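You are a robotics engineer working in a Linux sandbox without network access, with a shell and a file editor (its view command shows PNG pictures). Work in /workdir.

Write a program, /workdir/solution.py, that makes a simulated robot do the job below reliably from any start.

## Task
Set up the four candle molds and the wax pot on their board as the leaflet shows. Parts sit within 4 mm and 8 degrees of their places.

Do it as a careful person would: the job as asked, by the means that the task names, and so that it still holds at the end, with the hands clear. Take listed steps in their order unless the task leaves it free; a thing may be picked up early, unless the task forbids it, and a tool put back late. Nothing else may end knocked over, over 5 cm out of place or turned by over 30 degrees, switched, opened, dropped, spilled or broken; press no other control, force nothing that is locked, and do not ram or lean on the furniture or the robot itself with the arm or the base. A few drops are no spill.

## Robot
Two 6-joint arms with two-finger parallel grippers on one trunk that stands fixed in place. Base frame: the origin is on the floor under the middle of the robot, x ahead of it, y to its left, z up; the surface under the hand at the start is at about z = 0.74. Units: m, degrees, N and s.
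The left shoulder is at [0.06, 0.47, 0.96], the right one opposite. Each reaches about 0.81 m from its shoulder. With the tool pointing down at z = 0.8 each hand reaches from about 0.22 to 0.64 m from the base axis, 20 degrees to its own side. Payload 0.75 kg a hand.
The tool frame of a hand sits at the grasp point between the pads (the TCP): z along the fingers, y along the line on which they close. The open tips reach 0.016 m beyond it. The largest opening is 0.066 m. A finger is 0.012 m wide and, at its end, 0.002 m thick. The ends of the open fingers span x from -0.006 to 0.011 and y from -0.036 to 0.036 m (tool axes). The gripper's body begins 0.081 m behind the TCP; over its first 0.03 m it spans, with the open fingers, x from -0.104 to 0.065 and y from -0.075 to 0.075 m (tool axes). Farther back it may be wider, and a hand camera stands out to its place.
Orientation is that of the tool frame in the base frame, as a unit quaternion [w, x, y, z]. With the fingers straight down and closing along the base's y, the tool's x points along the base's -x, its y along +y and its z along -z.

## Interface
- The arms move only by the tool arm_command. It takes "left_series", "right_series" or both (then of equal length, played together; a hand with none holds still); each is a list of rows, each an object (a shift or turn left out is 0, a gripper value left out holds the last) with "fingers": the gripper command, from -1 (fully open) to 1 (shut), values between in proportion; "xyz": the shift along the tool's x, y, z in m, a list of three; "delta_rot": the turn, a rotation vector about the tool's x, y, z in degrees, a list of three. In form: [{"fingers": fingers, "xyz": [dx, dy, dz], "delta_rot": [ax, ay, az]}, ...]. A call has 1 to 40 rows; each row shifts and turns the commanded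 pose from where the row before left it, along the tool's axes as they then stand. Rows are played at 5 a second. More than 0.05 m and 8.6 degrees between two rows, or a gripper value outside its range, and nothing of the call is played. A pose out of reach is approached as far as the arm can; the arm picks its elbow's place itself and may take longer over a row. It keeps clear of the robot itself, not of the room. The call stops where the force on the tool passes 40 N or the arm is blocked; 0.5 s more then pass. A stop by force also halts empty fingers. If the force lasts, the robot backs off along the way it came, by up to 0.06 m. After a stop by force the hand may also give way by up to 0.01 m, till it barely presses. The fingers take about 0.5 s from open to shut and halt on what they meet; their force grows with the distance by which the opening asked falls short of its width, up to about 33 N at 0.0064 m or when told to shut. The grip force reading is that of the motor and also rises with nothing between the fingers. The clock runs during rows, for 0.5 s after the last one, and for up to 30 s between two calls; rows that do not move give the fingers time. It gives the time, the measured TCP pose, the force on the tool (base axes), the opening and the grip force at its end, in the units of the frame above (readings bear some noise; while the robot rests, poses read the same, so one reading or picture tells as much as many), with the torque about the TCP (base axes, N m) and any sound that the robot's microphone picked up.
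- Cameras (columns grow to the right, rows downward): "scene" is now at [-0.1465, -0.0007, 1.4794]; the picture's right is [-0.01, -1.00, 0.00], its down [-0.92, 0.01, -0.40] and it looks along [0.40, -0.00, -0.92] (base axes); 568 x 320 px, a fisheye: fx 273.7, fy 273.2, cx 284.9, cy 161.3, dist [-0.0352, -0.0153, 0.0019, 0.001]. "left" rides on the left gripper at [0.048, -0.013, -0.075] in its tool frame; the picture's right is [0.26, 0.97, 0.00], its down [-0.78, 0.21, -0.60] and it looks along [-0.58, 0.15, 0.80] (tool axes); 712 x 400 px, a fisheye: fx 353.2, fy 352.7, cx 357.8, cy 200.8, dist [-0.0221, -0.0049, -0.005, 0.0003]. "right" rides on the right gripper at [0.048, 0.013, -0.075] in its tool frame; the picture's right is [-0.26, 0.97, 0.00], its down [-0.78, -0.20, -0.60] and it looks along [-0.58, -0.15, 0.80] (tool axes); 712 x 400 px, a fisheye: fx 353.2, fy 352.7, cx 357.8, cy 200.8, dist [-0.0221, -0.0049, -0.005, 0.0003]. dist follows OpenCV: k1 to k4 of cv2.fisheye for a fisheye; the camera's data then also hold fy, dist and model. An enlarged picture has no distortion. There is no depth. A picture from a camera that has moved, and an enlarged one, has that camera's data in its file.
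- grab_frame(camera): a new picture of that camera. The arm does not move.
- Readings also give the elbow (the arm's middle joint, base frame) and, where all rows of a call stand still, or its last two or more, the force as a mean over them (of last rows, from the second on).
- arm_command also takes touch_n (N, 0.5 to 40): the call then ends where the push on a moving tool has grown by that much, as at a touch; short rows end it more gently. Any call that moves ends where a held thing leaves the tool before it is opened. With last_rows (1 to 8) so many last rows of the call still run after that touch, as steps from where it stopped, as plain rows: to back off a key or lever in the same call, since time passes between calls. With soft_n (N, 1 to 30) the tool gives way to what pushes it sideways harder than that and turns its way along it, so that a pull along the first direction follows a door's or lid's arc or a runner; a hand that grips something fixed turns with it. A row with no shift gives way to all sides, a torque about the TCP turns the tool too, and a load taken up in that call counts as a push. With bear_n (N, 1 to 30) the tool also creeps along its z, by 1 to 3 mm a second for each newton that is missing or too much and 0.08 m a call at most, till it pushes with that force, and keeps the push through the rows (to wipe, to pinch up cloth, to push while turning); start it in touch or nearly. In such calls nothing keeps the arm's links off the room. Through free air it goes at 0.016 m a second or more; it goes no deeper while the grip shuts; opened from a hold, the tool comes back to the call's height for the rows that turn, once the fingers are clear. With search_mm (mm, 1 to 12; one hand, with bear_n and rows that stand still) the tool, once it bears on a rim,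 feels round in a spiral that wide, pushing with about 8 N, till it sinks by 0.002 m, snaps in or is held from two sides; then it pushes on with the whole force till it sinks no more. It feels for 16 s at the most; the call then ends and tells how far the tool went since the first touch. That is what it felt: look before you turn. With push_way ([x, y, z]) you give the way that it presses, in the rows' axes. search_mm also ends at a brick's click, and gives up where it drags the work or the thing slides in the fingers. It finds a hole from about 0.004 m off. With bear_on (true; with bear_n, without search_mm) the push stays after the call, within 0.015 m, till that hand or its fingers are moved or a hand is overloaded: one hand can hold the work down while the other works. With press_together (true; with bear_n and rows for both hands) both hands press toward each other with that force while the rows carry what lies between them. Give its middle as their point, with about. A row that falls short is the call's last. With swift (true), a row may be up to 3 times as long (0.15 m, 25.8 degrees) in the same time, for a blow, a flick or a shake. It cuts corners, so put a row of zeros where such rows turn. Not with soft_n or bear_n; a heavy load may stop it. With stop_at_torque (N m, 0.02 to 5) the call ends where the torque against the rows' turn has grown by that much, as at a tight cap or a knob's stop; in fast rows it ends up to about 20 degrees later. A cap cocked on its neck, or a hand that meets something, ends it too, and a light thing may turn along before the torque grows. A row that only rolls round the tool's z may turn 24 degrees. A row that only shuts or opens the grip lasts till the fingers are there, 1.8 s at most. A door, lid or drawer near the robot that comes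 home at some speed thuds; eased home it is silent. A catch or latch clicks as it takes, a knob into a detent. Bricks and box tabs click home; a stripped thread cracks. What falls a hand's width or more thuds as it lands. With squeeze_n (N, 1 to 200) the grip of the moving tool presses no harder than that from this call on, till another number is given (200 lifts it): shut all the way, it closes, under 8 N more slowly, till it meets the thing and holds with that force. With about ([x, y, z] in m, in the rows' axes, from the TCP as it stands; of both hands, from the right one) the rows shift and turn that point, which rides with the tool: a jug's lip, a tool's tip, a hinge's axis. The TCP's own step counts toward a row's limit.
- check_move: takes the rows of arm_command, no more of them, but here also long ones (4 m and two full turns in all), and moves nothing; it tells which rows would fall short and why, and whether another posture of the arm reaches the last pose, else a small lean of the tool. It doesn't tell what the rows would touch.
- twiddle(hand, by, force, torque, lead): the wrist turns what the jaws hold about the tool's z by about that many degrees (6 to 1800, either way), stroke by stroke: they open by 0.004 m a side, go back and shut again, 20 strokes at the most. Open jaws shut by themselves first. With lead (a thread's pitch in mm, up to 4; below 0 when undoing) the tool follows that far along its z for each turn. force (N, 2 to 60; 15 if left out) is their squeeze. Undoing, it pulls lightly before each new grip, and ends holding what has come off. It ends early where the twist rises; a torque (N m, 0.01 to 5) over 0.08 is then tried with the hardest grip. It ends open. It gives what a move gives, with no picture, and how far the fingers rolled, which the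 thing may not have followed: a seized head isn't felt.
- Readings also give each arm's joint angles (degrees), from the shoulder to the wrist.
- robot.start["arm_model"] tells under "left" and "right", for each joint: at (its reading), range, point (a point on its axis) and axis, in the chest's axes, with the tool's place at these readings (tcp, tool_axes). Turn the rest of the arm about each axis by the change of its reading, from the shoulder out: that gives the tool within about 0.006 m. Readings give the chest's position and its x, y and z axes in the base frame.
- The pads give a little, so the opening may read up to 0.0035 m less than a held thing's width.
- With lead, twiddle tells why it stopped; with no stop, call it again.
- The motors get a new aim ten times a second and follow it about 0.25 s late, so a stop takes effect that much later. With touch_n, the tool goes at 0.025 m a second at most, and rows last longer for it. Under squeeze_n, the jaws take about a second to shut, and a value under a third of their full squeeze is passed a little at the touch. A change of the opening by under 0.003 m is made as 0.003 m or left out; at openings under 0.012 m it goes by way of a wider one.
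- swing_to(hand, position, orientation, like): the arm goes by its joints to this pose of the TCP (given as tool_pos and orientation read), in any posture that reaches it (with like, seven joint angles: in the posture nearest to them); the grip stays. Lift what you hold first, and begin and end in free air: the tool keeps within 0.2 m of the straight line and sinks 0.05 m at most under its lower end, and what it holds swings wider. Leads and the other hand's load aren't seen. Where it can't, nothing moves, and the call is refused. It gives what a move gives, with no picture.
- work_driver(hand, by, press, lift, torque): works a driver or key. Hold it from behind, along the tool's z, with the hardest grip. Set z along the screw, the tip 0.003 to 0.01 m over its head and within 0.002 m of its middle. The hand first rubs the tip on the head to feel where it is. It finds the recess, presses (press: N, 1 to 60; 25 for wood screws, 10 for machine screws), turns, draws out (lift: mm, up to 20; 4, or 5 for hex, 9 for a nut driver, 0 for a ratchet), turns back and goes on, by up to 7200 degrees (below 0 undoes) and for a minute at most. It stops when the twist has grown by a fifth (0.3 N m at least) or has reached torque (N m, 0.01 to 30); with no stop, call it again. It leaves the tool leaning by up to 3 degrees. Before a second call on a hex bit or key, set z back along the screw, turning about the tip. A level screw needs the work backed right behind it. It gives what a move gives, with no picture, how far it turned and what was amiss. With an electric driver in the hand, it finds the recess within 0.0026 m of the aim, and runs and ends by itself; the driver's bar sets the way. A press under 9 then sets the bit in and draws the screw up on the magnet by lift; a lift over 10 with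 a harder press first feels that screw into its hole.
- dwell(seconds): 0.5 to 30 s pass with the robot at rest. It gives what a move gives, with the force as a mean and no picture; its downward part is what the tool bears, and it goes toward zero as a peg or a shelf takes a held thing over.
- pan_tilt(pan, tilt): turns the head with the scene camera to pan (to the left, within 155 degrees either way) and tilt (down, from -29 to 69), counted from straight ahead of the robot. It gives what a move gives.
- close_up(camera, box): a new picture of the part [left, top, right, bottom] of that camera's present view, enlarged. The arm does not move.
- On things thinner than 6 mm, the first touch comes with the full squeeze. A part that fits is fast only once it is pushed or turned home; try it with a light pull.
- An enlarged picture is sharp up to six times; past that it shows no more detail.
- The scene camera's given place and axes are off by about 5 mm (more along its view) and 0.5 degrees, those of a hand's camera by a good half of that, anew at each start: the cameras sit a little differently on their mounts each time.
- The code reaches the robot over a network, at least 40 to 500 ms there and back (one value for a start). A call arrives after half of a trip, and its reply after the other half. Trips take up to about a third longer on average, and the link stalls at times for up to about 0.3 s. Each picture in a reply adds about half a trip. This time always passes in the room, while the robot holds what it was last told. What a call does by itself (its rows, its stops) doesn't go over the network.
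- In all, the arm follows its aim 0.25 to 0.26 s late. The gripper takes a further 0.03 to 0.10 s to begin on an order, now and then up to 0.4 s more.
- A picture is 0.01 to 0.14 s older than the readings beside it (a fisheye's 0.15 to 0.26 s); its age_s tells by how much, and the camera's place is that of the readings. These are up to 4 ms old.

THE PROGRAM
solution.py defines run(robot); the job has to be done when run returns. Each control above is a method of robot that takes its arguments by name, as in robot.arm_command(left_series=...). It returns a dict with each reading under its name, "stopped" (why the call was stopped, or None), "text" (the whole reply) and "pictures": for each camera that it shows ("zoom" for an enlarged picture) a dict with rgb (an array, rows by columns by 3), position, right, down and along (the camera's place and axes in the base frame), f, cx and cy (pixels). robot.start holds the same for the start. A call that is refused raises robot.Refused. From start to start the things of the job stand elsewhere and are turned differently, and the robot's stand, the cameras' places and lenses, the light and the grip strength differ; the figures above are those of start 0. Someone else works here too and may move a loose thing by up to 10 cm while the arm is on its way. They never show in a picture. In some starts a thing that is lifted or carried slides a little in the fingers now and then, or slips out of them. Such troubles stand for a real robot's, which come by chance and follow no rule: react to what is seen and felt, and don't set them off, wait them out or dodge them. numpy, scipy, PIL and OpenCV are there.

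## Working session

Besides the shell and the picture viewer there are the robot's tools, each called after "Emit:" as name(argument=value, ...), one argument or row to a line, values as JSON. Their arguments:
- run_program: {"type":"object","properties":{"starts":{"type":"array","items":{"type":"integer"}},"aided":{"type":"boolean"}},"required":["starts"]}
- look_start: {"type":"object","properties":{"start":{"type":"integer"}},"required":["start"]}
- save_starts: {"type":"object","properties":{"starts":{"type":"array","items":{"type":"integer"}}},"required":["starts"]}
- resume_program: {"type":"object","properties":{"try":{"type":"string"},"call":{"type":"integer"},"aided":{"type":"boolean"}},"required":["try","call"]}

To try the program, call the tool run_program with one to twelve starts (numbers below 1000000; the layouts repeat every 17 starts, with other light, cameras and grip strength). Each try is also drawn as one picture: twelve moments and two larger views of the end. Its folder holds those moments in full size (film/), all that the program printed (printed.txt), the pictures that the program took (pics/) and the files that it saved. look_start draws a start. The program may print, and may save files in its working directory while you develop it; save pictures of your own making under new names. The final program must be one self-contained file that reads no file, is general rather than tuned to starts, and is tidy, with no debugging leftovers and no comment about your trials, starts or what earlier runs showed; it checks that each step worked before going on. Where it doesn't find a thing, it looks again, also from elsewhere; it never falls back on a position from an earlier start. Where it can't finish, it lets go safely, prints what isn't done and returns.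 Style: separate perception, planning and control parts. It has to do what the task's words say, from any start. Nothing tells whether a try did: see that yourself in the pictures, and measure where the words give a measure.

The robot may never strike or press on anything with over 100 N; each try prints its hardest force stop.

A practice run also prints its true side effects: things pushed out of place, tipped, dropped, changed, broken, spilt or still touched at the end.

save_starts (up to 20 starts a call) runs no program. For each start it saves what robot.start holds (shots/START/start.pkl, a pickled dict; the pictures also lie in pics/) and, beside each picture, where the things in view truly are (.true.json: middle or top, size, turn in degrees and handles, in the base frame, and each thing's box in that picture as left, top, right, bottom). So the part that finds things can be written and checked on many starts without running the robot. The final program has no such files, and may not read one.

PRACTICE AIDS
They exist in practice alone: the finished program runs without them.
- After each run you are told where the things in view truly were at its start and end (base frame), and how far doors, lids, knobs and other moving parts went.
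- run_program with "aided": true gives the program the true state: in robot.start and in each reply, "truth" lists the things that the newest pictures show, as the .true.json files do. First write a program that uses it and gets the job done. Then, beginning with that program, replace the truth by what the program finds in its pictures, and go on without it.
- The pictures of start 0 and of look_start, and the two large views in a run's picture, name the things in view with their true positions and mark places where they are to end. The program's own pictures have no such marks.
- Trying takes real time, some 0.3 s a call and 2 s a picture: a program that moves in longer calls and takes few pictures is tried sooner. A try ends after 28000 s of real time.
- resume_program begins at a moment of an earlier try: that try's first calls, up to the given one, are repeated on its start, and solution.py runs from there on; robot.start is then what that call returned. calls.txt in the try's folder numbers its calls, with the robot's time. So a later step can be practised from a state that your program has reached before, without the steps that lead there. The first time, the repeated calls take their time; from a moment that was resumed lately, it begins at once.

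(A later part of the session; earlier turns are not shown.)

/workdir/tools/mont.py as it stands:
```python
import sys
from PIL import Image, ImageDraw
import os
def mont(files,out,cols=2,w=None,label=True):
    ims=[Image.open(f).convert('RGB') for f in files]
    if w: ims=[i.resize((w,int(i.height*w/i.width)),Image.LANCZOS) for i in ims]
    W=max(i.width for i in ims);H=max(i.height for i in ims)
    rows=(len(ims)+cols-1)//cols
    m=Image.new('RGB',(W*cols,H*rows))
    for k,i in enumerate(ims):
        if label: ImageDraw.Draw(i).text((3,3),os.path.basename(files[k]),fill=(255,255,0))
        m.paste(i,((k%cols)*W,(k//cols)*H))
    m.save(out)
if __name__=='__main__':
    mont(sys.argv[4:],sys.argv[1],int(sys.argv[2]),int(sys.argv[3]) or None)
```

View /workdir/view/a.png

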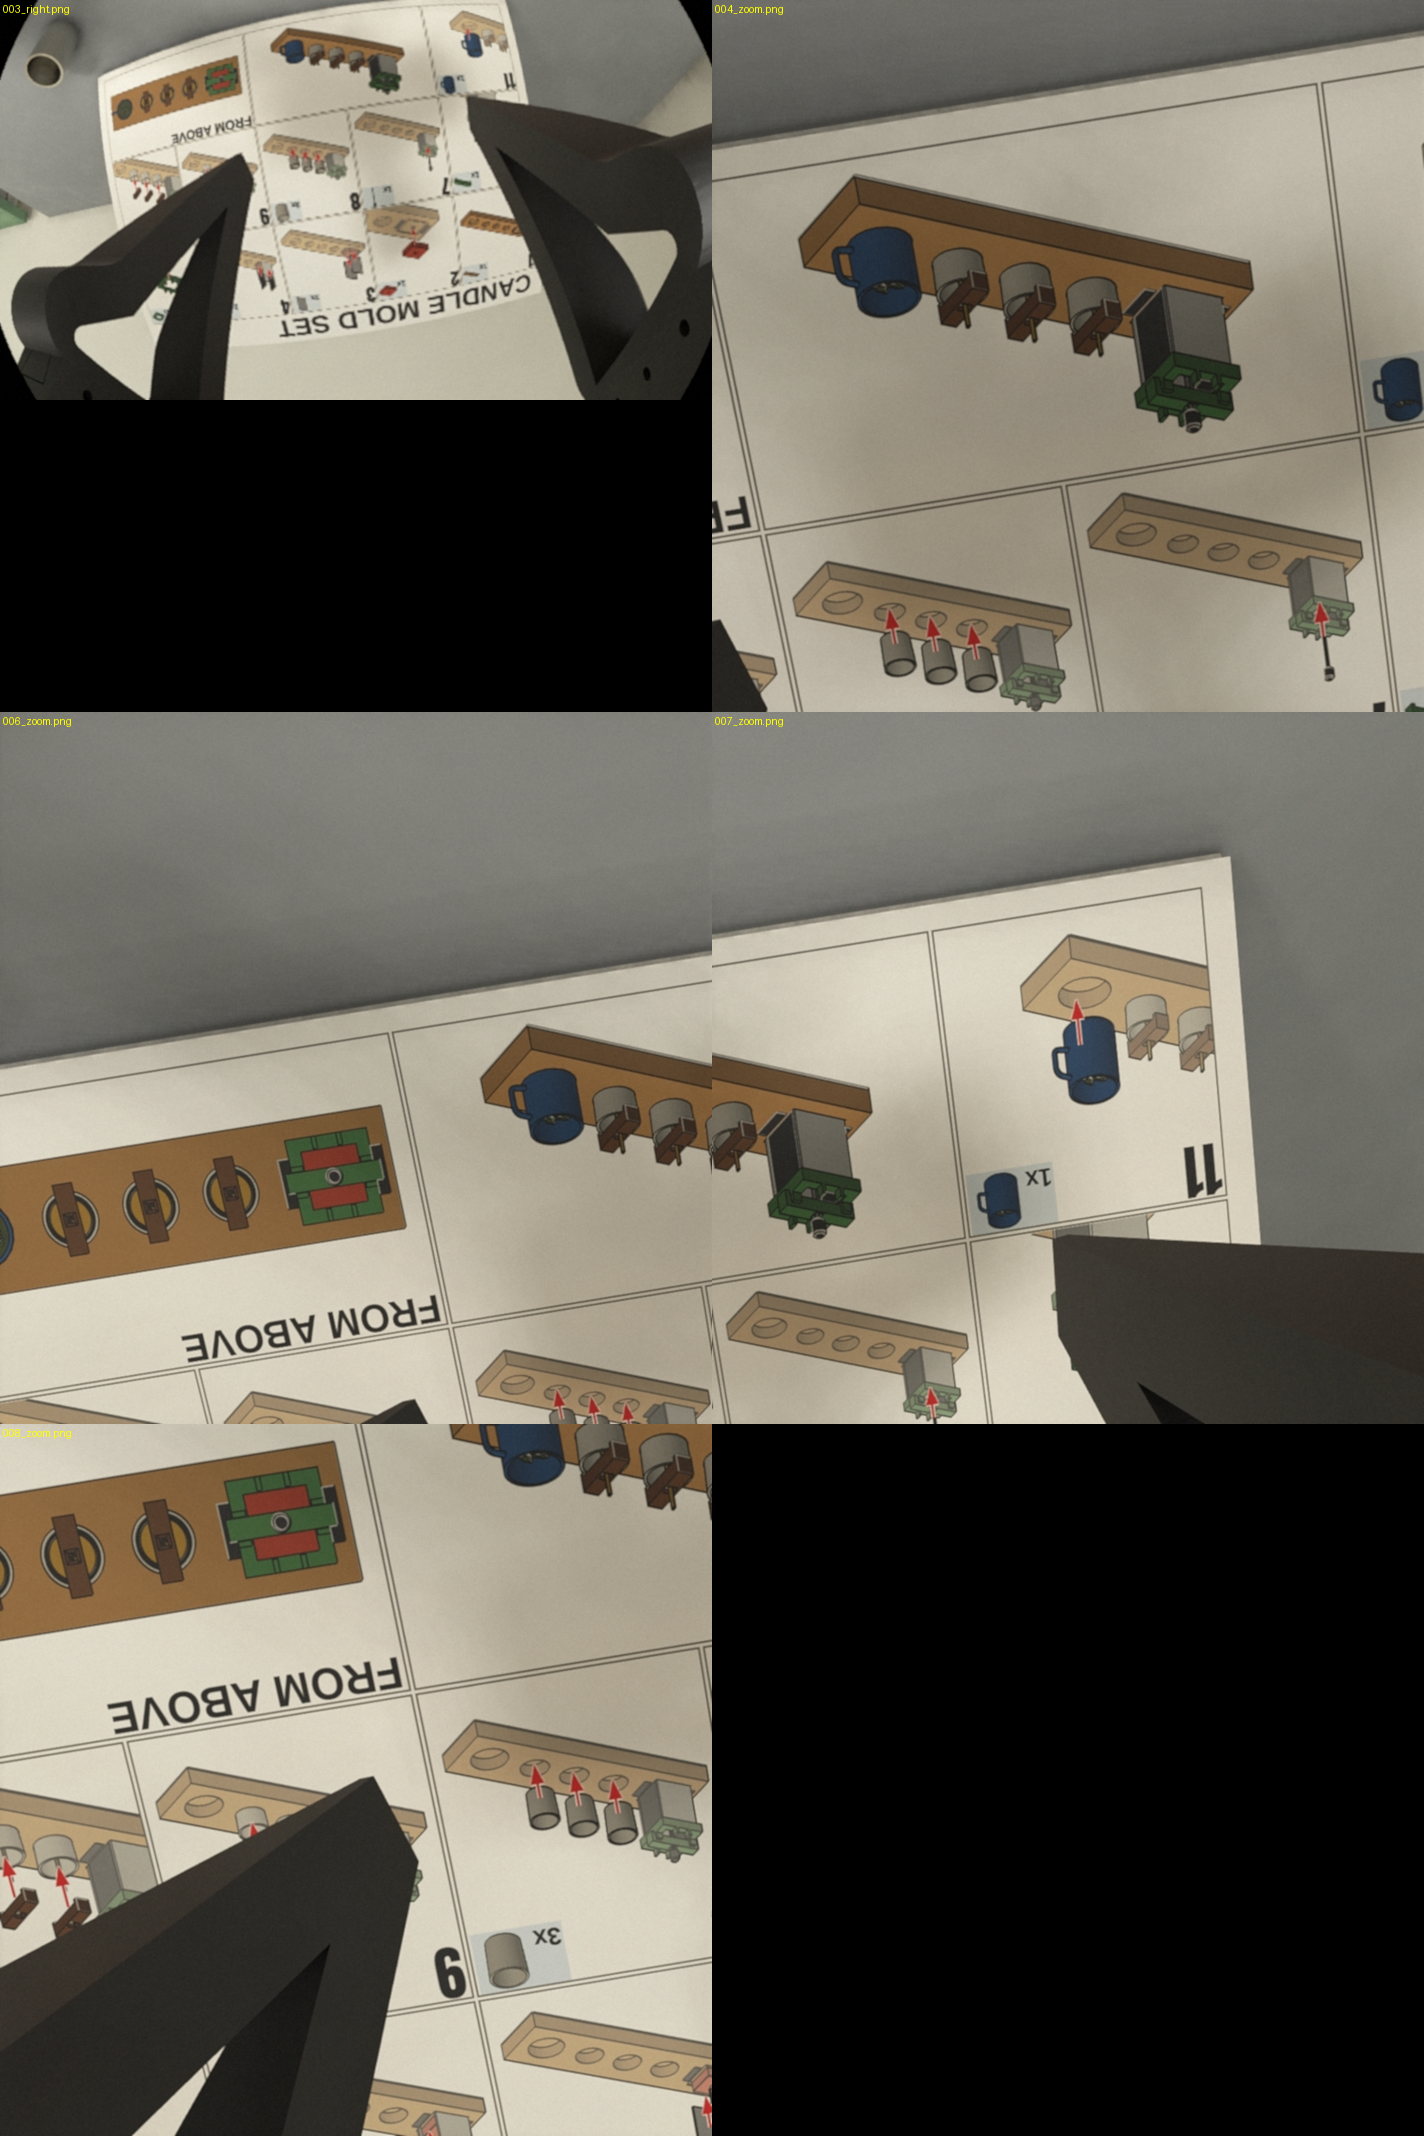

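```bash
cd /workdir; python3 tools/mont.py view/a.png 2 0 runs/004_start1/pics/01[2-5]*.png; python3 tools/mont.py view/b.png 3 0 shots/{0,2,3,4,5,6,7,8,9,10,11,12,13,14,15,16}/pics/000_scene.png
```

```text
(no output)
```

View /workdir/view/a.png

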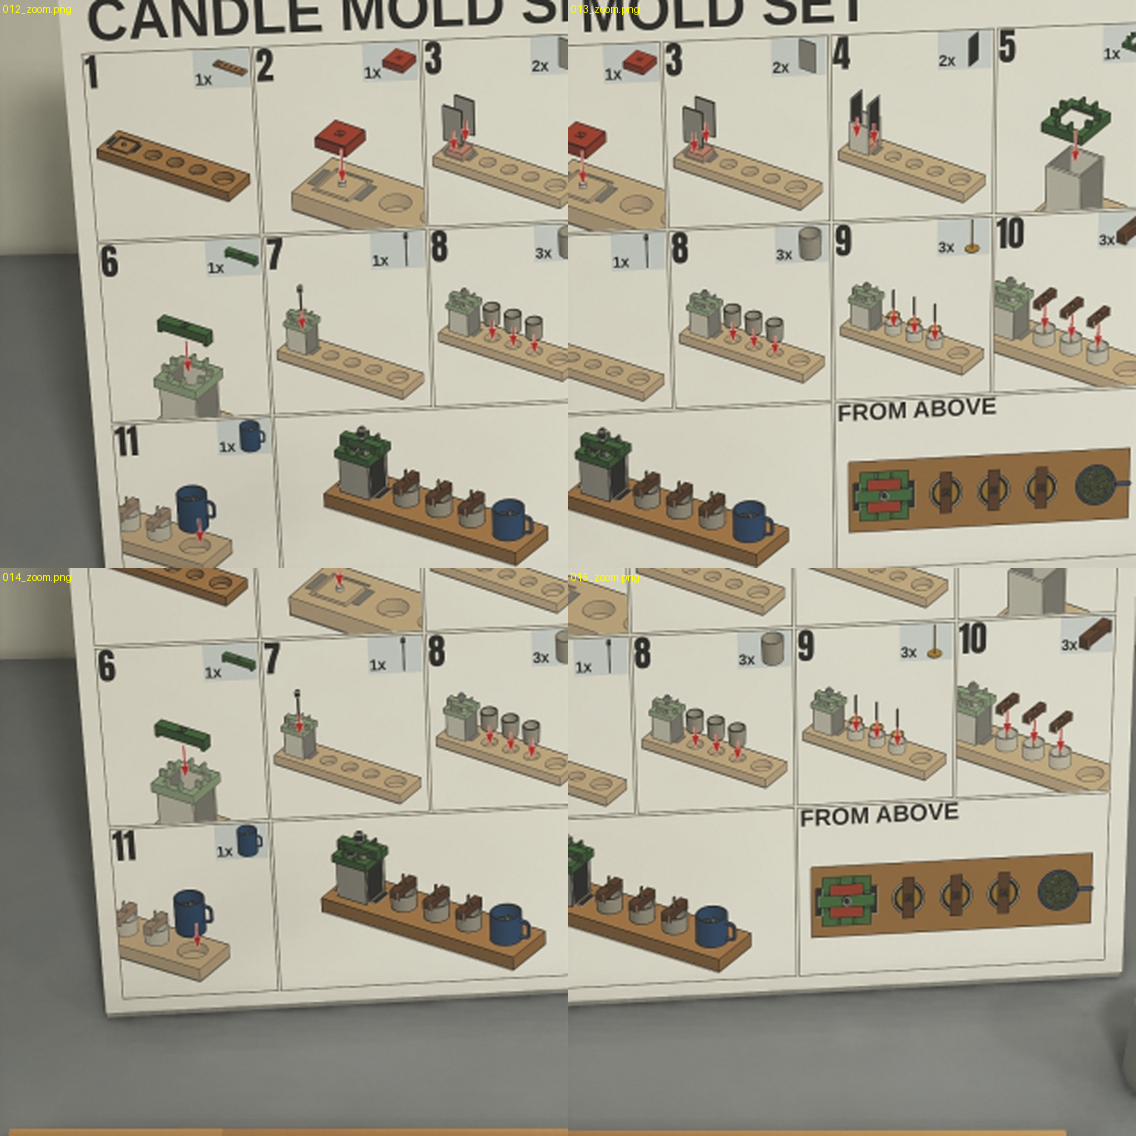

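View /workdir/view/b.png

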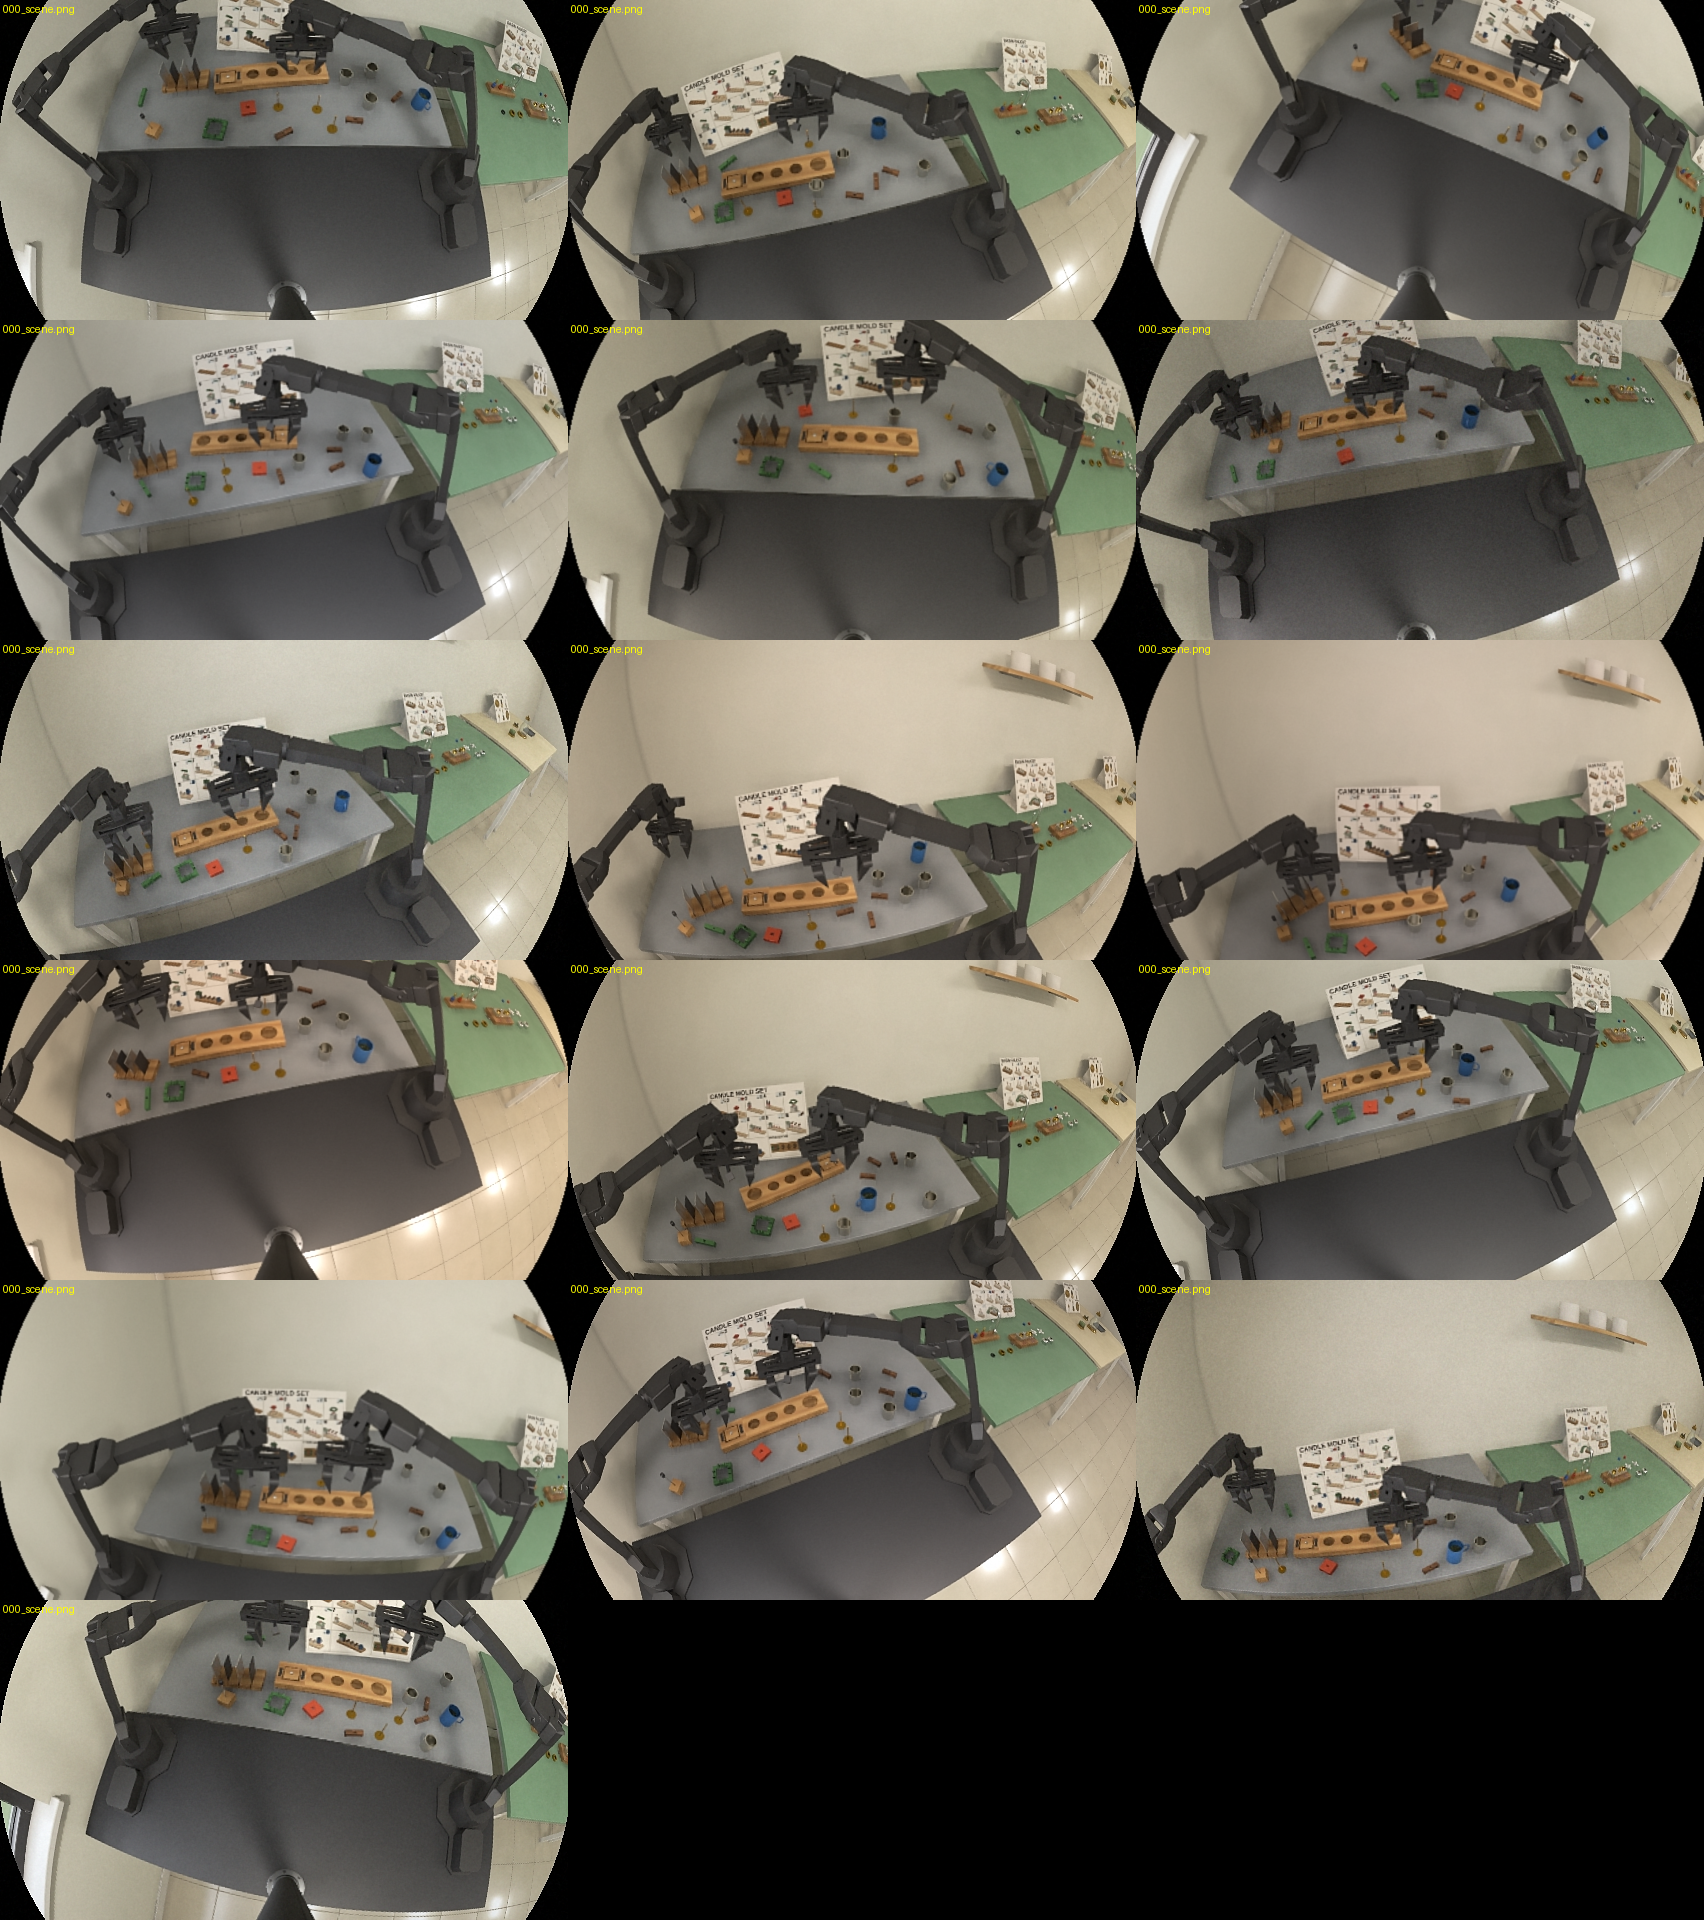

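```bash
cd /workdir; python3 - <<'EOF'
import json,pickle,collections,numpy as np
D=collections.defaultdict(list)
for s in range(17):
    th={}
    for c in ('scene','left','right'):
        for t in json.load(open(f'shots/{s}/pics/000_{c}.true.json'))['things']:
            th[(t['name'],tuple(t['centre']))]=t
    d=pickle.load(open(f'shots/{s}/start.pkl','rb'))
    b=[t for t in th.values() if t['name']=='mold board'][0]
    p=[t for t in th.values() if t['name']=='side panel']
    print(s,len(th),'board',b['centre'],b['yaw'],'panels',np.mean([t['centre'] for t in p],0).round(3),p[0]['yaw'],[t['size'][0] for t in sorted(p,key=lambda t:t['centre'][1])],d['head pan, tilt'],d['left_tool_pos'],d['right_tool_pos'])
    for t in th.values(): D[t['name']].append((s,t))
for n,l in D.items():
    c=np.array([t['centre'] for s,t in l]); print(n,len(l),c.min(0),c.max(0),set(tuple(t['size']) for s,t in l))
for n in ('floor seal','clamp collar','long bridge','long wick pin','short wick pin','wick bar','votive mold'):
    print(n,[(s,t['centre'][0],t['centre'][1]) for s,t in D[n]])
EOF
```

```text
0 16 board [0.508, 0.045, 0.757] -84.0 panels [0.504 0.369 0.794] 2.0 [0.049, 0.059, 0.049, 0.059] [-0.6, 66.3] [0.3577, 0.2688, 1.0374] [0.3487, -0.0466, 0.9642]
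1 16 board [0.503, -0.039, 0.757] -92.0 panels [0.479 0.322 0.794] -16.0 [0.049, 0.059, 0.049, 0.059] [-1.4, 47.9] [0.3669, 0.1996, 1.0176] [0.3153, -0.1592, 1.0782]
2 16 board [0.44, 0.1, 0.757] -90.0 panels [0.505 0.473 0.794] 7.0 [0.049, 0.059, 0.049, 0.059] [-14.5, 51.6] [0.4154, 0.352, 1.0011] [0.3516, -0.0286, 1.0081]
3 16 board [0.487, 0.039, 0.757] -88.0 panels [0.547 0.375 0.794] -33.0 [0.049, 0.059, 0.049, 0.059] [23.7, 68.6] [0.3436, 0.2363, 1.0575] [0.3461, -0.0639, 0.9648]
4 16 board [0.604, -0.043, 0.757] 81.0 panels [0.576 0.321 0.794] 4.0 [0.049, 0.059, 0.049, 0.059] [-14.2, 53.8] [0.3912, 0.2788, 1.0029] [0.3353, -0.1082, 1.0078]
5 16 board [0.431, 0.0, 0.757] -91.0 panels [0.448 0.348 0.794] -4.0 [0.049, 0.059, 0.049, 0.059] [1.8, 61.5] [0.3772, 0.177, 0.9872] [0.3341, -0.1124, 1.0499]
6 16 board [0.54, 0.1, 0.757] -90.0 panels [0.6   0.447 0.794] 3.0 [0.049, 0.059, 0.049, 0.059] [-11.4, 62.1] [0.3316, 0.3497, 1.0109] [0.352, -0.0128, 0.9638]
7 16 board [0.562, -0.08, 0.757] -89.0 panels [0.516 0.313 0.794] -1.0 [0.049, 0.059, 0.049, 0.059] [-23.1, 43.2] [0.3218, 0.1444, 1.0378] [0.3249, -0.1366, 1.0577]
8 16 board [0.49, 0.05, 0.757] -90.0 panels [0.499 0.399 0.794] 23.0 [0.049, 0.059, 0.049, 0.059] [-12.6, 32.9] [0.4517, 0.3733, 1.0449] [0.2785, -0.0741, 1.0665]
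9 16 board [0.44, -0.05, 0.757] -90.0 panels [0.508 0.272 0.794] 30.0 [0.049, 0.059, 0.049, 0.059] [-14.5, 32.1] [0.3314, 0.1218, 1.0119] [0.3235, -0.1399, 0.991]
10 16 board [0.445, 0.056, 0.757] -92.0 panels [0.434 0.404 0.794] -20.0 [0.049, 0.059, 0.049, 0.059] [-12.7, 68.8] [0.2966, 0.1926, 1.0895] [0.3451, -0.0676, 0.9649]
11 16 board [0.563, 0.012, 0.757] 107.0 panels [0.464 0.382 0.794] 5.0 [0.049, 0.059, 0.049, 0.059] [-16.0, 37.0] [0.3216, 0.1465, 1.0533] [0.3365, -0.1055, 1.0272]
12 16 board [0.537, -0.051, 0.757] -89.0 panels [0.538 0.333 0.794] 2.0 [0.049, 0.059, 0.049, 0.059] [-16.9, 57.3] [0.3189, 0.1517, 1.0248] [0.3249, -0.1368, 1.0137]
13 16 board [0.49, -0.05, 0.757] -90.0 panels [0.485 0.292 0.794] -3.0 [0.049, 0.059, 0.049, 0.059] [5.5, 38.7] [0.2644, 0.1177, 1.0675] [0.2737, -0.0918, 1.0863]
14 16 board [0.482, 0.01, 0.757] -88.0 panels [0.573 0.354 0.794] -12.0 [0.049, 0.059, 0.049, 0.059] [-24.2, 57.6] [0.3212, 0.1474, 1.0015] [0.3425, -0.082, 1.0043]
15 16 board [0.533, 0.114, 0.757] -90.0 panels [0.526 0.451 0.794] 3.0 [0.049, 0.059, 0.049, 0.059] [-12.9, 29.8] [0.4021, 0.3027, 1.0795] [0.3465, -0.062, 0.9644]
16 16 board [0.446, -0.044, 0.757] -89.0 panels [0.408 0.294 0.794] 1.0 [0.049, 0.059, 0.049, 0.059] [11.1, 68.8] [0.3289, 0.1284, 1.0214] [0.316, -0.157, 1.0804]
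mold board 17 [ 0.431 -0.08   0.757] [0.604 0.114 0.757] {(0.4, 0.1, 0.034)}
floor seal 17 [ 0.305 -0.079  0.748] [0.571 0.205 0.748] {(0.049, 0.049, 0.016)}
side panel 68 [0.408 0.217 0.794] [0.603 0.536 0.794] {(0.059, 0.004, 0.1), (0.049, 0.004, 0.1)}
clamp collar 17 [0.291 0.084 0.752] [0.488 0.616 0.752] {(0.069, 0.069, 0.024)}
long bridge 17 [0.29  0.121 0.749] [0.746 0.586 0.749] {(0.08, 0.016, 0.018)}
long wick pin 17 [0.289 0.294 0.801] [0.479 0.476 0.801] {(0.014, 0.014, 0.115)}
votive mold 51 [ 0.27  -0.562  0.765] [ 0.723 -0.03   0.765] {(0.046, 0.046, 0.05)}
short wick pin 34 [ 0.268 -0.277  0.78 ] [0.657 0.364 0.78 ] {(0.034, 0.034, 0.08)}
wick bar 34 [ 0.266 -0.523  0.749] [0.632 0.152 0.749] {(0.058, 0.016, 0.018)}
floor seal [(0, 0.369, 0.117), (1, 0.393, -0.047), (2, 0.345, 0.08), (3, 0.38, 0.127), (4, 0.458, -0.079), (5, 0.571, 0.205), (6, 0.377, 0.125), (7, 0.412, -0.005), (8, 0.347, 0.145), (9, 0.305, 0.043), (10, 0.315, 0.058), (11, 0.384, 0.04), (12, 0.413, -0.011), (13, 0.317, 0.042), (14, 0.368, 0.075), (15, 0.431, 0.183), (16, 0.327, 0.014)]
clamp collar [(0, 0.291, 0.22), (1, 0.354, 0.15), (2, 0.337, 0.298), (3, 0.353, 0.215), (4, 0.456, 0.149), (5, 0.317, 0.287), (6, 0.389, 0.431), (7, 0.435, 0.093), (8, 0.351, 0.249), (9, 0.331, 0.135), (10, 0.301, 0.246), (11, 0.388, 0.14), (12, 0.417, 0.084), (13, 0.338, 0.133), (14, 0.344, 0.226), (15, 0.488, 0.616), (16, 0.326, 0.131)]
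long bridge [(0, 0.449, 0.535), (1, 0.604, 0.271), (2, 0.547, 0.286), (3, 0.29, 0.32), (4, 0.468, 0.347), (5, 0.305, 0.121), (6, 0.403, 0.586), (7, 0.437, 0.226), (8, 0.38, 0.355), (9, 0.318, 0.229), (10, 0.298, 0.344), (11, 0.344, 0.356), (12, 0.417, 0.191), (13, 0.613, 0.284), (14, 0.61, 0.173), (15, 0.746, 0.375), (16, 0.619, 0.282)]
long wick pin [(0, 0.291, 0.44), (1, 0.349, 0.328), (2, 0.343, 0.406), (3, 0.355, 0.476), (4, 0.397, 0.425), (5, 0.352, 0.393), (6, 0.479, 0.396), (7, 0.432, 0.344), (8, 0.376, 0.468), (9, 0.378, 0.318), (10, 0.289, 0.445), (11, 0.364, 0.44), (12, 0.416, 0.294), (13, 0.348, 0.306), (14, 0.359, 0.415), (15, 0.395, 0.44), (16, 0.31, 0.297)]
short wick pin [(0, 0.364, -0.109), (0, 0.289, -0.152), (1, 0.312, 0.017), (1, 0.405, -0.131), (2, 0.268, -0.014), (2, 0.326, 0.211), (3, 0.364, 0.031), (3, 0.283, -0.073), (4, 0.378, 0.163), (4, 0.478, 0.038), (5, 0.328, -0.112), (5, 0.556, 0.023), (6, 0.414, -0.064), (6, 0.652, 0.109), (7, 0.608, 0.224), (7, 0.657, -0.272), (8, 0.37, 0.016), (8, 0.599, 0.237), (9, 0.55, 0.092), (9, 0.284, -0.194), (10, 0.33, -0.027), (10, 0.564, -0.106), (11, 0.305, -0.057), (11, 0.412, -0.116), (12, 0.432, -0.196), (12, 0.429, -0.079), (13, 0.639, 0.092), (13, 0.375, -0.239), (14, 0.362, -0.208), (14, 0.334, -0.059), (15, 0.45, -0.137), (15, 0.431, 0.364), (16, 0.355, -0.277), (16, 0.338, -0.111)]
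wick bar [(0, 0.318, -0.229), (0, 0.425, -0.409), (1, 0.386, -0.234), (1, 0.349, -0.451), (2, 0.359, -0.287), (2, 0.298, -0.143), (3, 0.325, -0.12), (3, 0.306, -0.441), (4, 0.48, -0.364), (4, 0.407, -0.142), (5, 0.279, -0.18), (5, 0.508, -0.401), (6, 0.505, -0.174), (6, 0.592, -0.245), (7, 0.463, -0.266), (7, 0.541, -0.35), (8, 0.353, -0.176), (8, 0.442, -0.229), (9, 0.419, -0.337), (9, 0.584, -0.254), (10, 0.342, 0.152), (10, 0.558, -0.311), (11, 0.516, -0.27), (11, 0.58, -0.403), (12, 0.349, -0.316), (12, 0.575, -0.523), (13, 0.383, -0.161), (13, 0.413, -0.012), (14, 0.516, -0.481), (14, 0.429, -0.42), (15, 0.577, -0.211), (15, 0.632, -0.054), (16, 0.266, -0.123), (16, 0.375, -0.366)]
votive mold [(0, 0.384, -0.289), (0, 0.528, -0.323), (0, 0.489, -0.219), (1, 0.607, -0.304), (1, 0.488, -0.562), (1, 0.512, -0.306), (2, 0.447, -0.142), (2, 0.329, -0.395), (2, 0.343, -0.03), (3, 0.301, -0.186), (3, 0.397, -0.284), (3, 0.321, -0.342), (4, 0.542, -0.42), (4, 0.44, -0.215), (4, 0.517, -0.513), (5, 0.27, -0.285), (5, 0.532, -0.125), (5, 0.494, -0.496), (6, 0.653, -0.299), (6, 0.366, -0.195), (6, 0.518, -0.402), (7, 0.723, -0.442), (7, 0.584, -0.452), (7, 0.365, -0.245), (8, 0.411, -0.313), (8, 0.455, -0.402), (8, 0.509, -0.241), (9, 0.348, -0.125), (9, 0.515, -0.37), (9, 0.32, -0.306), (10, 0.443, -0.222), (10, 0.322, -0.258), (10, 0.444, -0.362), (11, 0.314, -0.124), (11, 0.538, -0.455), (11, 0.329, -0.435), (12, 0.399, -0.518), (12, 0.415, -0.284), (12, 0.571, -0.386), (13, 0.345, -0.419), (13, 0.667, -0.428), (13, 0.556, -0.553), (14, 0.44, -0.297), (14, 0.334, -0.375), (14, 0.553, -0.348), (15, 0.407, -0.35), (15, 0.552, -0.285), (15, 0.574, -0.137), (16, 0.45, -0.314), (16, 0.59, -0.493), (16, 0.276, -0.377)]
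```

```bash
cd /workdir; cat > tools/exp_head.py <<'EOF'
import numpy as np, pickle, cv2, os
from scipy.spatial.transform import Rotation as Rot
np.set_printoptions(precision=4,suppress=True,linewidth=200)
def q2R(q): return Rot.from_quat([q[1],q[2],q[3],q[0]]).as_matrix()
R0=np.array([[-1,0,0],[0,1,0],[0,0,-1.]])
def Rz(a): return Rot.from_euler('z',a,degrees=True).as_matrix()
def Ry(a): return Rot.from_euler('y',a,degrees=True).as_matrix()
def Rx(a): return Rot.from_euler('x',a,degrees=True).as_matrix()
def rows(p0,Ra,p1,Rb,step=0.04,ang=8):
    rv=Rot.from_matrix(Ra.T@Rb).as_rotvec()
    n=int(max(1,np.ceil(np.linalg.norm(p1-p0)/step),np.ceil(np.degrees(np.linalg.norm(rv))/ang)))
    out=[];R=Ra
    for i in range(n):
        out.append({"xyz":[float(v) for v in R.T@(p1-p0)/n],"delta_rot":[float(v) for v in np.degrees(rv)/n]})
        R=R@Rot.from_rotvec(rv/n).as_matrix()
    return out
class X:
    def __init__(s,robot):
        s.robot=robot; s.r=robot.start; s.log=[]
        s.start={k:v for k,v in robot.start.items()}
    def pose(s,h): return np.array(s.r[h+'_tool_pos']),q2R(s.r[h+'_orientation'])
    def go(s,h,p,R,quiet=False,**kw):
        p0,Ra=s.pose(h)
        s.r=s.robot.arm_command(**{h+'_series':rows(p0,Ra,np.array(p,float),R)},**kw)
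        p1,R1=s.pose(h)
        if not quiet: print(h,np.array(p),(p1-p)*1000,np.degrees(Rot.from_matrix(R1@R.T).as_rotvec()).round(2),s.r['stopped'],s.r[h+'_wrist_force'])
    def cmd(s,h,rows_,**kw):
        s.r=s.robot.arm_command(**{h+'_series':rows_},**kw); return s.r
    def shot(s,cam,box=None,tag=''):
        r=s.robot.grab_frame(camera=cam) if box is None else s.robot.close_up(camera=cam,box=[int(b) for b in box])
        p=dict(r['pictures'][cam if box is None else 'zoom'])
        p['png']=cv2.imencode('.png',p.pop('rgb')[:,:,::-1])[1]
        s.log.append(dict(cam=cam,box=box,tag=tag,pic=p,r={k:v for k,v in s.r.items() if k!='pictures'},text=r['text'],keys=list(r.keys())))
    def save(s): pickle.dump(dict(start=s.start,log=s.log),open('log.pkl','wb'))
EOF
cat tools/exp_head.py > solution.py; cat >> solution.py <<'EOF'
def run(robot):
    x=X(robot)
    print(os.getcwd(), os.listdir('.'))
    x.go('right',[0.3,-0.4,1.0],R0)
    x.go('left',[0.45,0.1,0.92],R0)
    h='left'
    print('zero rows')
    for i in range(3):
        r=x.cmd(h,[{}]); print(r['t'],r[h+'_tool_pos'],r[h+'_orientation'],r[h+'_wrist_force'])
    for ax,sg in ((0,1),(0,-1),(1,1),(1,-1),(2,1),(2,-1)):
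        print('axis',ax,sg)
        p0,Ra=x.pose(h)
        for i in range(8):
            d=[0,0,0]; d[ax]=sg*0.001
            r=x.cmd(h,[{'xyz':d}]); p,R=x.pose(h)
            print(r['t'],(Ra.T@(p-p0)*1000).round(1),np.degrees(Rot.from_matrix(Ra.T@R).as_rotvec()).round(2),r[h+'_wrist_force'],r[h+'_joint angles'])
    print(r['text'])
    x.shot(h); x.shot(h,[156,0,556,400]); x.shot(h,[0,0,712,400]); x.shot(h,[256,0,456,200])
    for l in x.log: print(l['text'],l['keys'],{k:v for k,v in l['pic'].items() if k!='png'})
    x.save()
EOF
```

```text
(no output)
```

Emit:
run_program(
  starts=[1],
)

```text
start 1: the program ran to its end; ended at 64 s after 57 calls; force stops 0; side effects: none; picture: runs/005_start1/film.png
truly, at the start (base frame, m): mold board middle [0.503, -0.039, 0.757], turned -92.0 degrees; floor seal middle [0.393, -0.047, 0.748], turned -55.0 degrees; side panel middle [0.496, 0.382, 0.794], turned -16.0 degrees; side panel middle [0.485, 0.342, 0.794], turned -16.0 degrees; side panel middle [0.473, 0.302, 0.794], turned -16.0 degrees; side panel middle [0.461, 0.261, 0.794], turned -16.0 degrees; clamp collar middle [0.354, 0.15, 0.752], turned 56.0 degrees; long bridge middle [0.604, 0.271, 0.749], turned -76.0 degrees; long wick pin middle [0.349, 0.328, 0.801], turned -116.0 degrees; votive mold middle [0.607, -0.304, 0.765], turned 132.0 degrees; short wick pin middle [0.312, 0.017, 0.78], turned 155.0 degrees; wick bar middle [0.386, -0.234, 0.749], turned -146.0 degrees; votive mold middle [0.488, -0.562, 0.765], turned -113.0 degrees; short wick pin middle [0.405, -0.131, 0.78], turned -47.0 degrees; wick bar middle [0.349, -0.451, 0.749], turned 83.0 degrees; votive mold middle [0.512, -0.306, 0.765], turned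 -113.0 degrees
truly, at the end (base frame, m): mold board middle [0.503, -0.039, 0.757], turned -92.0 degrees; floor seal middle [0.393, -0.047, 0.748], turned -55.0 degrees; side panel middle [0.496, 0.382, 0.794], turned -16.0 degrees; side panel middle [0.485, 0.342, 0.794], turned -16.0 degrees; side panel middle [0.473, 0.302, 0.794], turned -16.0 degrees; side panel middle [0.461, 0.261, 0.794], turned -16.0 degrees; clamp collar middle [0.354, 0.15, 0.752], turned 56.0 degrees; long bridge middle [0.604, 0.271, 0.749], turned -76.0 degrees; long wick pin middle [0.349, 0.328, 0.801], turned -116.0 degrees; votive mold middle [0.607, -0.304, 0.765], turned 132.0 degrees; short wick pin middle [0.312, 0.017, 0.78], turned 155.0 degrees; wick bar middle [0.386, -0.234, 0.749], turned -146.0 degrees; votive mold middle [0.488, -0.562, 0.765], turned -113.0 degrees; short wick pin middle [0.405, -0.131, 0.78], turned -47.0 degrees; wick bar middle [0.349, -0.451, 0.749], turned 83.0 degrees; votive mold middle [0.512, -0.306, 0.765], turned -113.0 degrees
5.1, 5.2, -0.5] [43.4, 40.8, 0.0, 55.2, 0.3, 84.5, 43.1]
59.9 [ 0.6  0.6 -0.6] [-0.34  0.23 -0.  ] [-2.1, 0.1, -1.0] [43.4, 40.8, 0.0, 55.2, 0.3, 84.5, 43.1]
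61.0 [ 0.8  0.8 -0.6] [-0.34  0.34 -0.  ] [-2.3, 2.2, -0.7] [43.4, 40.8, 0.0, 55.2, 0.3, 84.6, 43.1]
t: 61.0
left_tool_pos: [0.45, 0.0997, 0.9172]
left_orientation: [-0.005, 0.002, 1.0, 0.001]
left_wrist_force: [-2.3, 2.2, -0.7]
left_moment: [-0.11, -0.11, 0.01]
left_width: 0.0661
left_gripper_force: 0.0
left_joint angles: [43.4, 40.8, 0.0, 55.2, 0.3, 84.6, 43.1]
left_elbow: [0.2348, 0.304, 1.1479]
right_tool_pos: [0.3019, -0.3987, 1.0014]
right_orientation: [0.0, -0.001, 1.0, 0.004]
right_wrist_force: [0.5, 1.0, -0.1]
right_moment: [-0.01, 0.01, -0.01]
right_width: 0.0661
right_gripper_force: 0.0
right_joint angles: [16.2, -19.1, 0.0, 121.0, 0.4, 78.0, 16.0]
right_elbow: [0.0199, -0.4821, 1.2628]
left joints allow a turn about the tool's z of: [210.0, -130.0]
chest position: [0.0001, 0.0001, 0.96]
chest axes: [[1.0, 0.0, 0.0], [0.0, 1.0, 0.0], [0.0, 0.0, 1.0]]
head pan, tilt: [-1.4, 47.9]
taken ['stopped', 'text', 'taken', 'pictures'] {'position': array([0.4015, 0.0866, 0.9927]), 'right': array([-0.2516,  0.9678,  0.0059]), 'down': array([0.7833, 0.2   , 0.5886]), 'along': array([ 0.5684,  0.1527, -0.8084]), 'f': 353.2, 'cx': 357.8, 'cy': 200.8, 'fy': 352.7, 'dist': array([-0.0221, -0.0049, -0.005 ,  0.0003]), 'model': 'fisheye', 'age_s': 0.197}
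1.33 times; it has an f, cx and cy of its own ['stopped', 'text', '1.33 times; it has an f, cx and cy of its own', 'pictures'] {'position': array([0.4015, 0.0866, 0.9928]), 'right': array([-0.2516,  0.9678,  0.0058]), 'down': array([0.7833, 0.2001, 0.5886]), 'along': array([ 0.5685,  0.1526, -0.8084]), 'f': 471.5, 'cx': 360.2, 'cy': 357.8, 'age_s': 0.173}
0.47 times; it has an f, cx and cy of its own ['stopped', 'text', '0.47 times; it has an f, cx and cy of its own', 'pictures'] {'position': array([0.4015, 0.0865, 0.9929]), 'right': array([-0.2516,  0.9678,  0.0057]), 'down': array([0.7832, 0.2001, 0.5887]), 'along': array([ 0.5686,  0.1526, -0.8083]), 'f': 166.0, 'cx': 355.9, 'cy': 355.9, 'age_s': 0.192}
3.01 times; it has an f, cx and cy of its own ['stopped', 'text', '3.01 times; it has an f, cx and cy of its own', 'pictures'] {'position': array([0.4015, 0.0865, 0.9929]), 'right': array([-0.2516,  0.9678,  0.0056]), 'down': array([0.7831, 0.2002, 0.5887]), 'along': array([ 0.5686,  0.1525, -0.8083]), 'f': 1064.6, 'cx': 362.8, 'cy': 714.2, 'age_s': 0.198}
```

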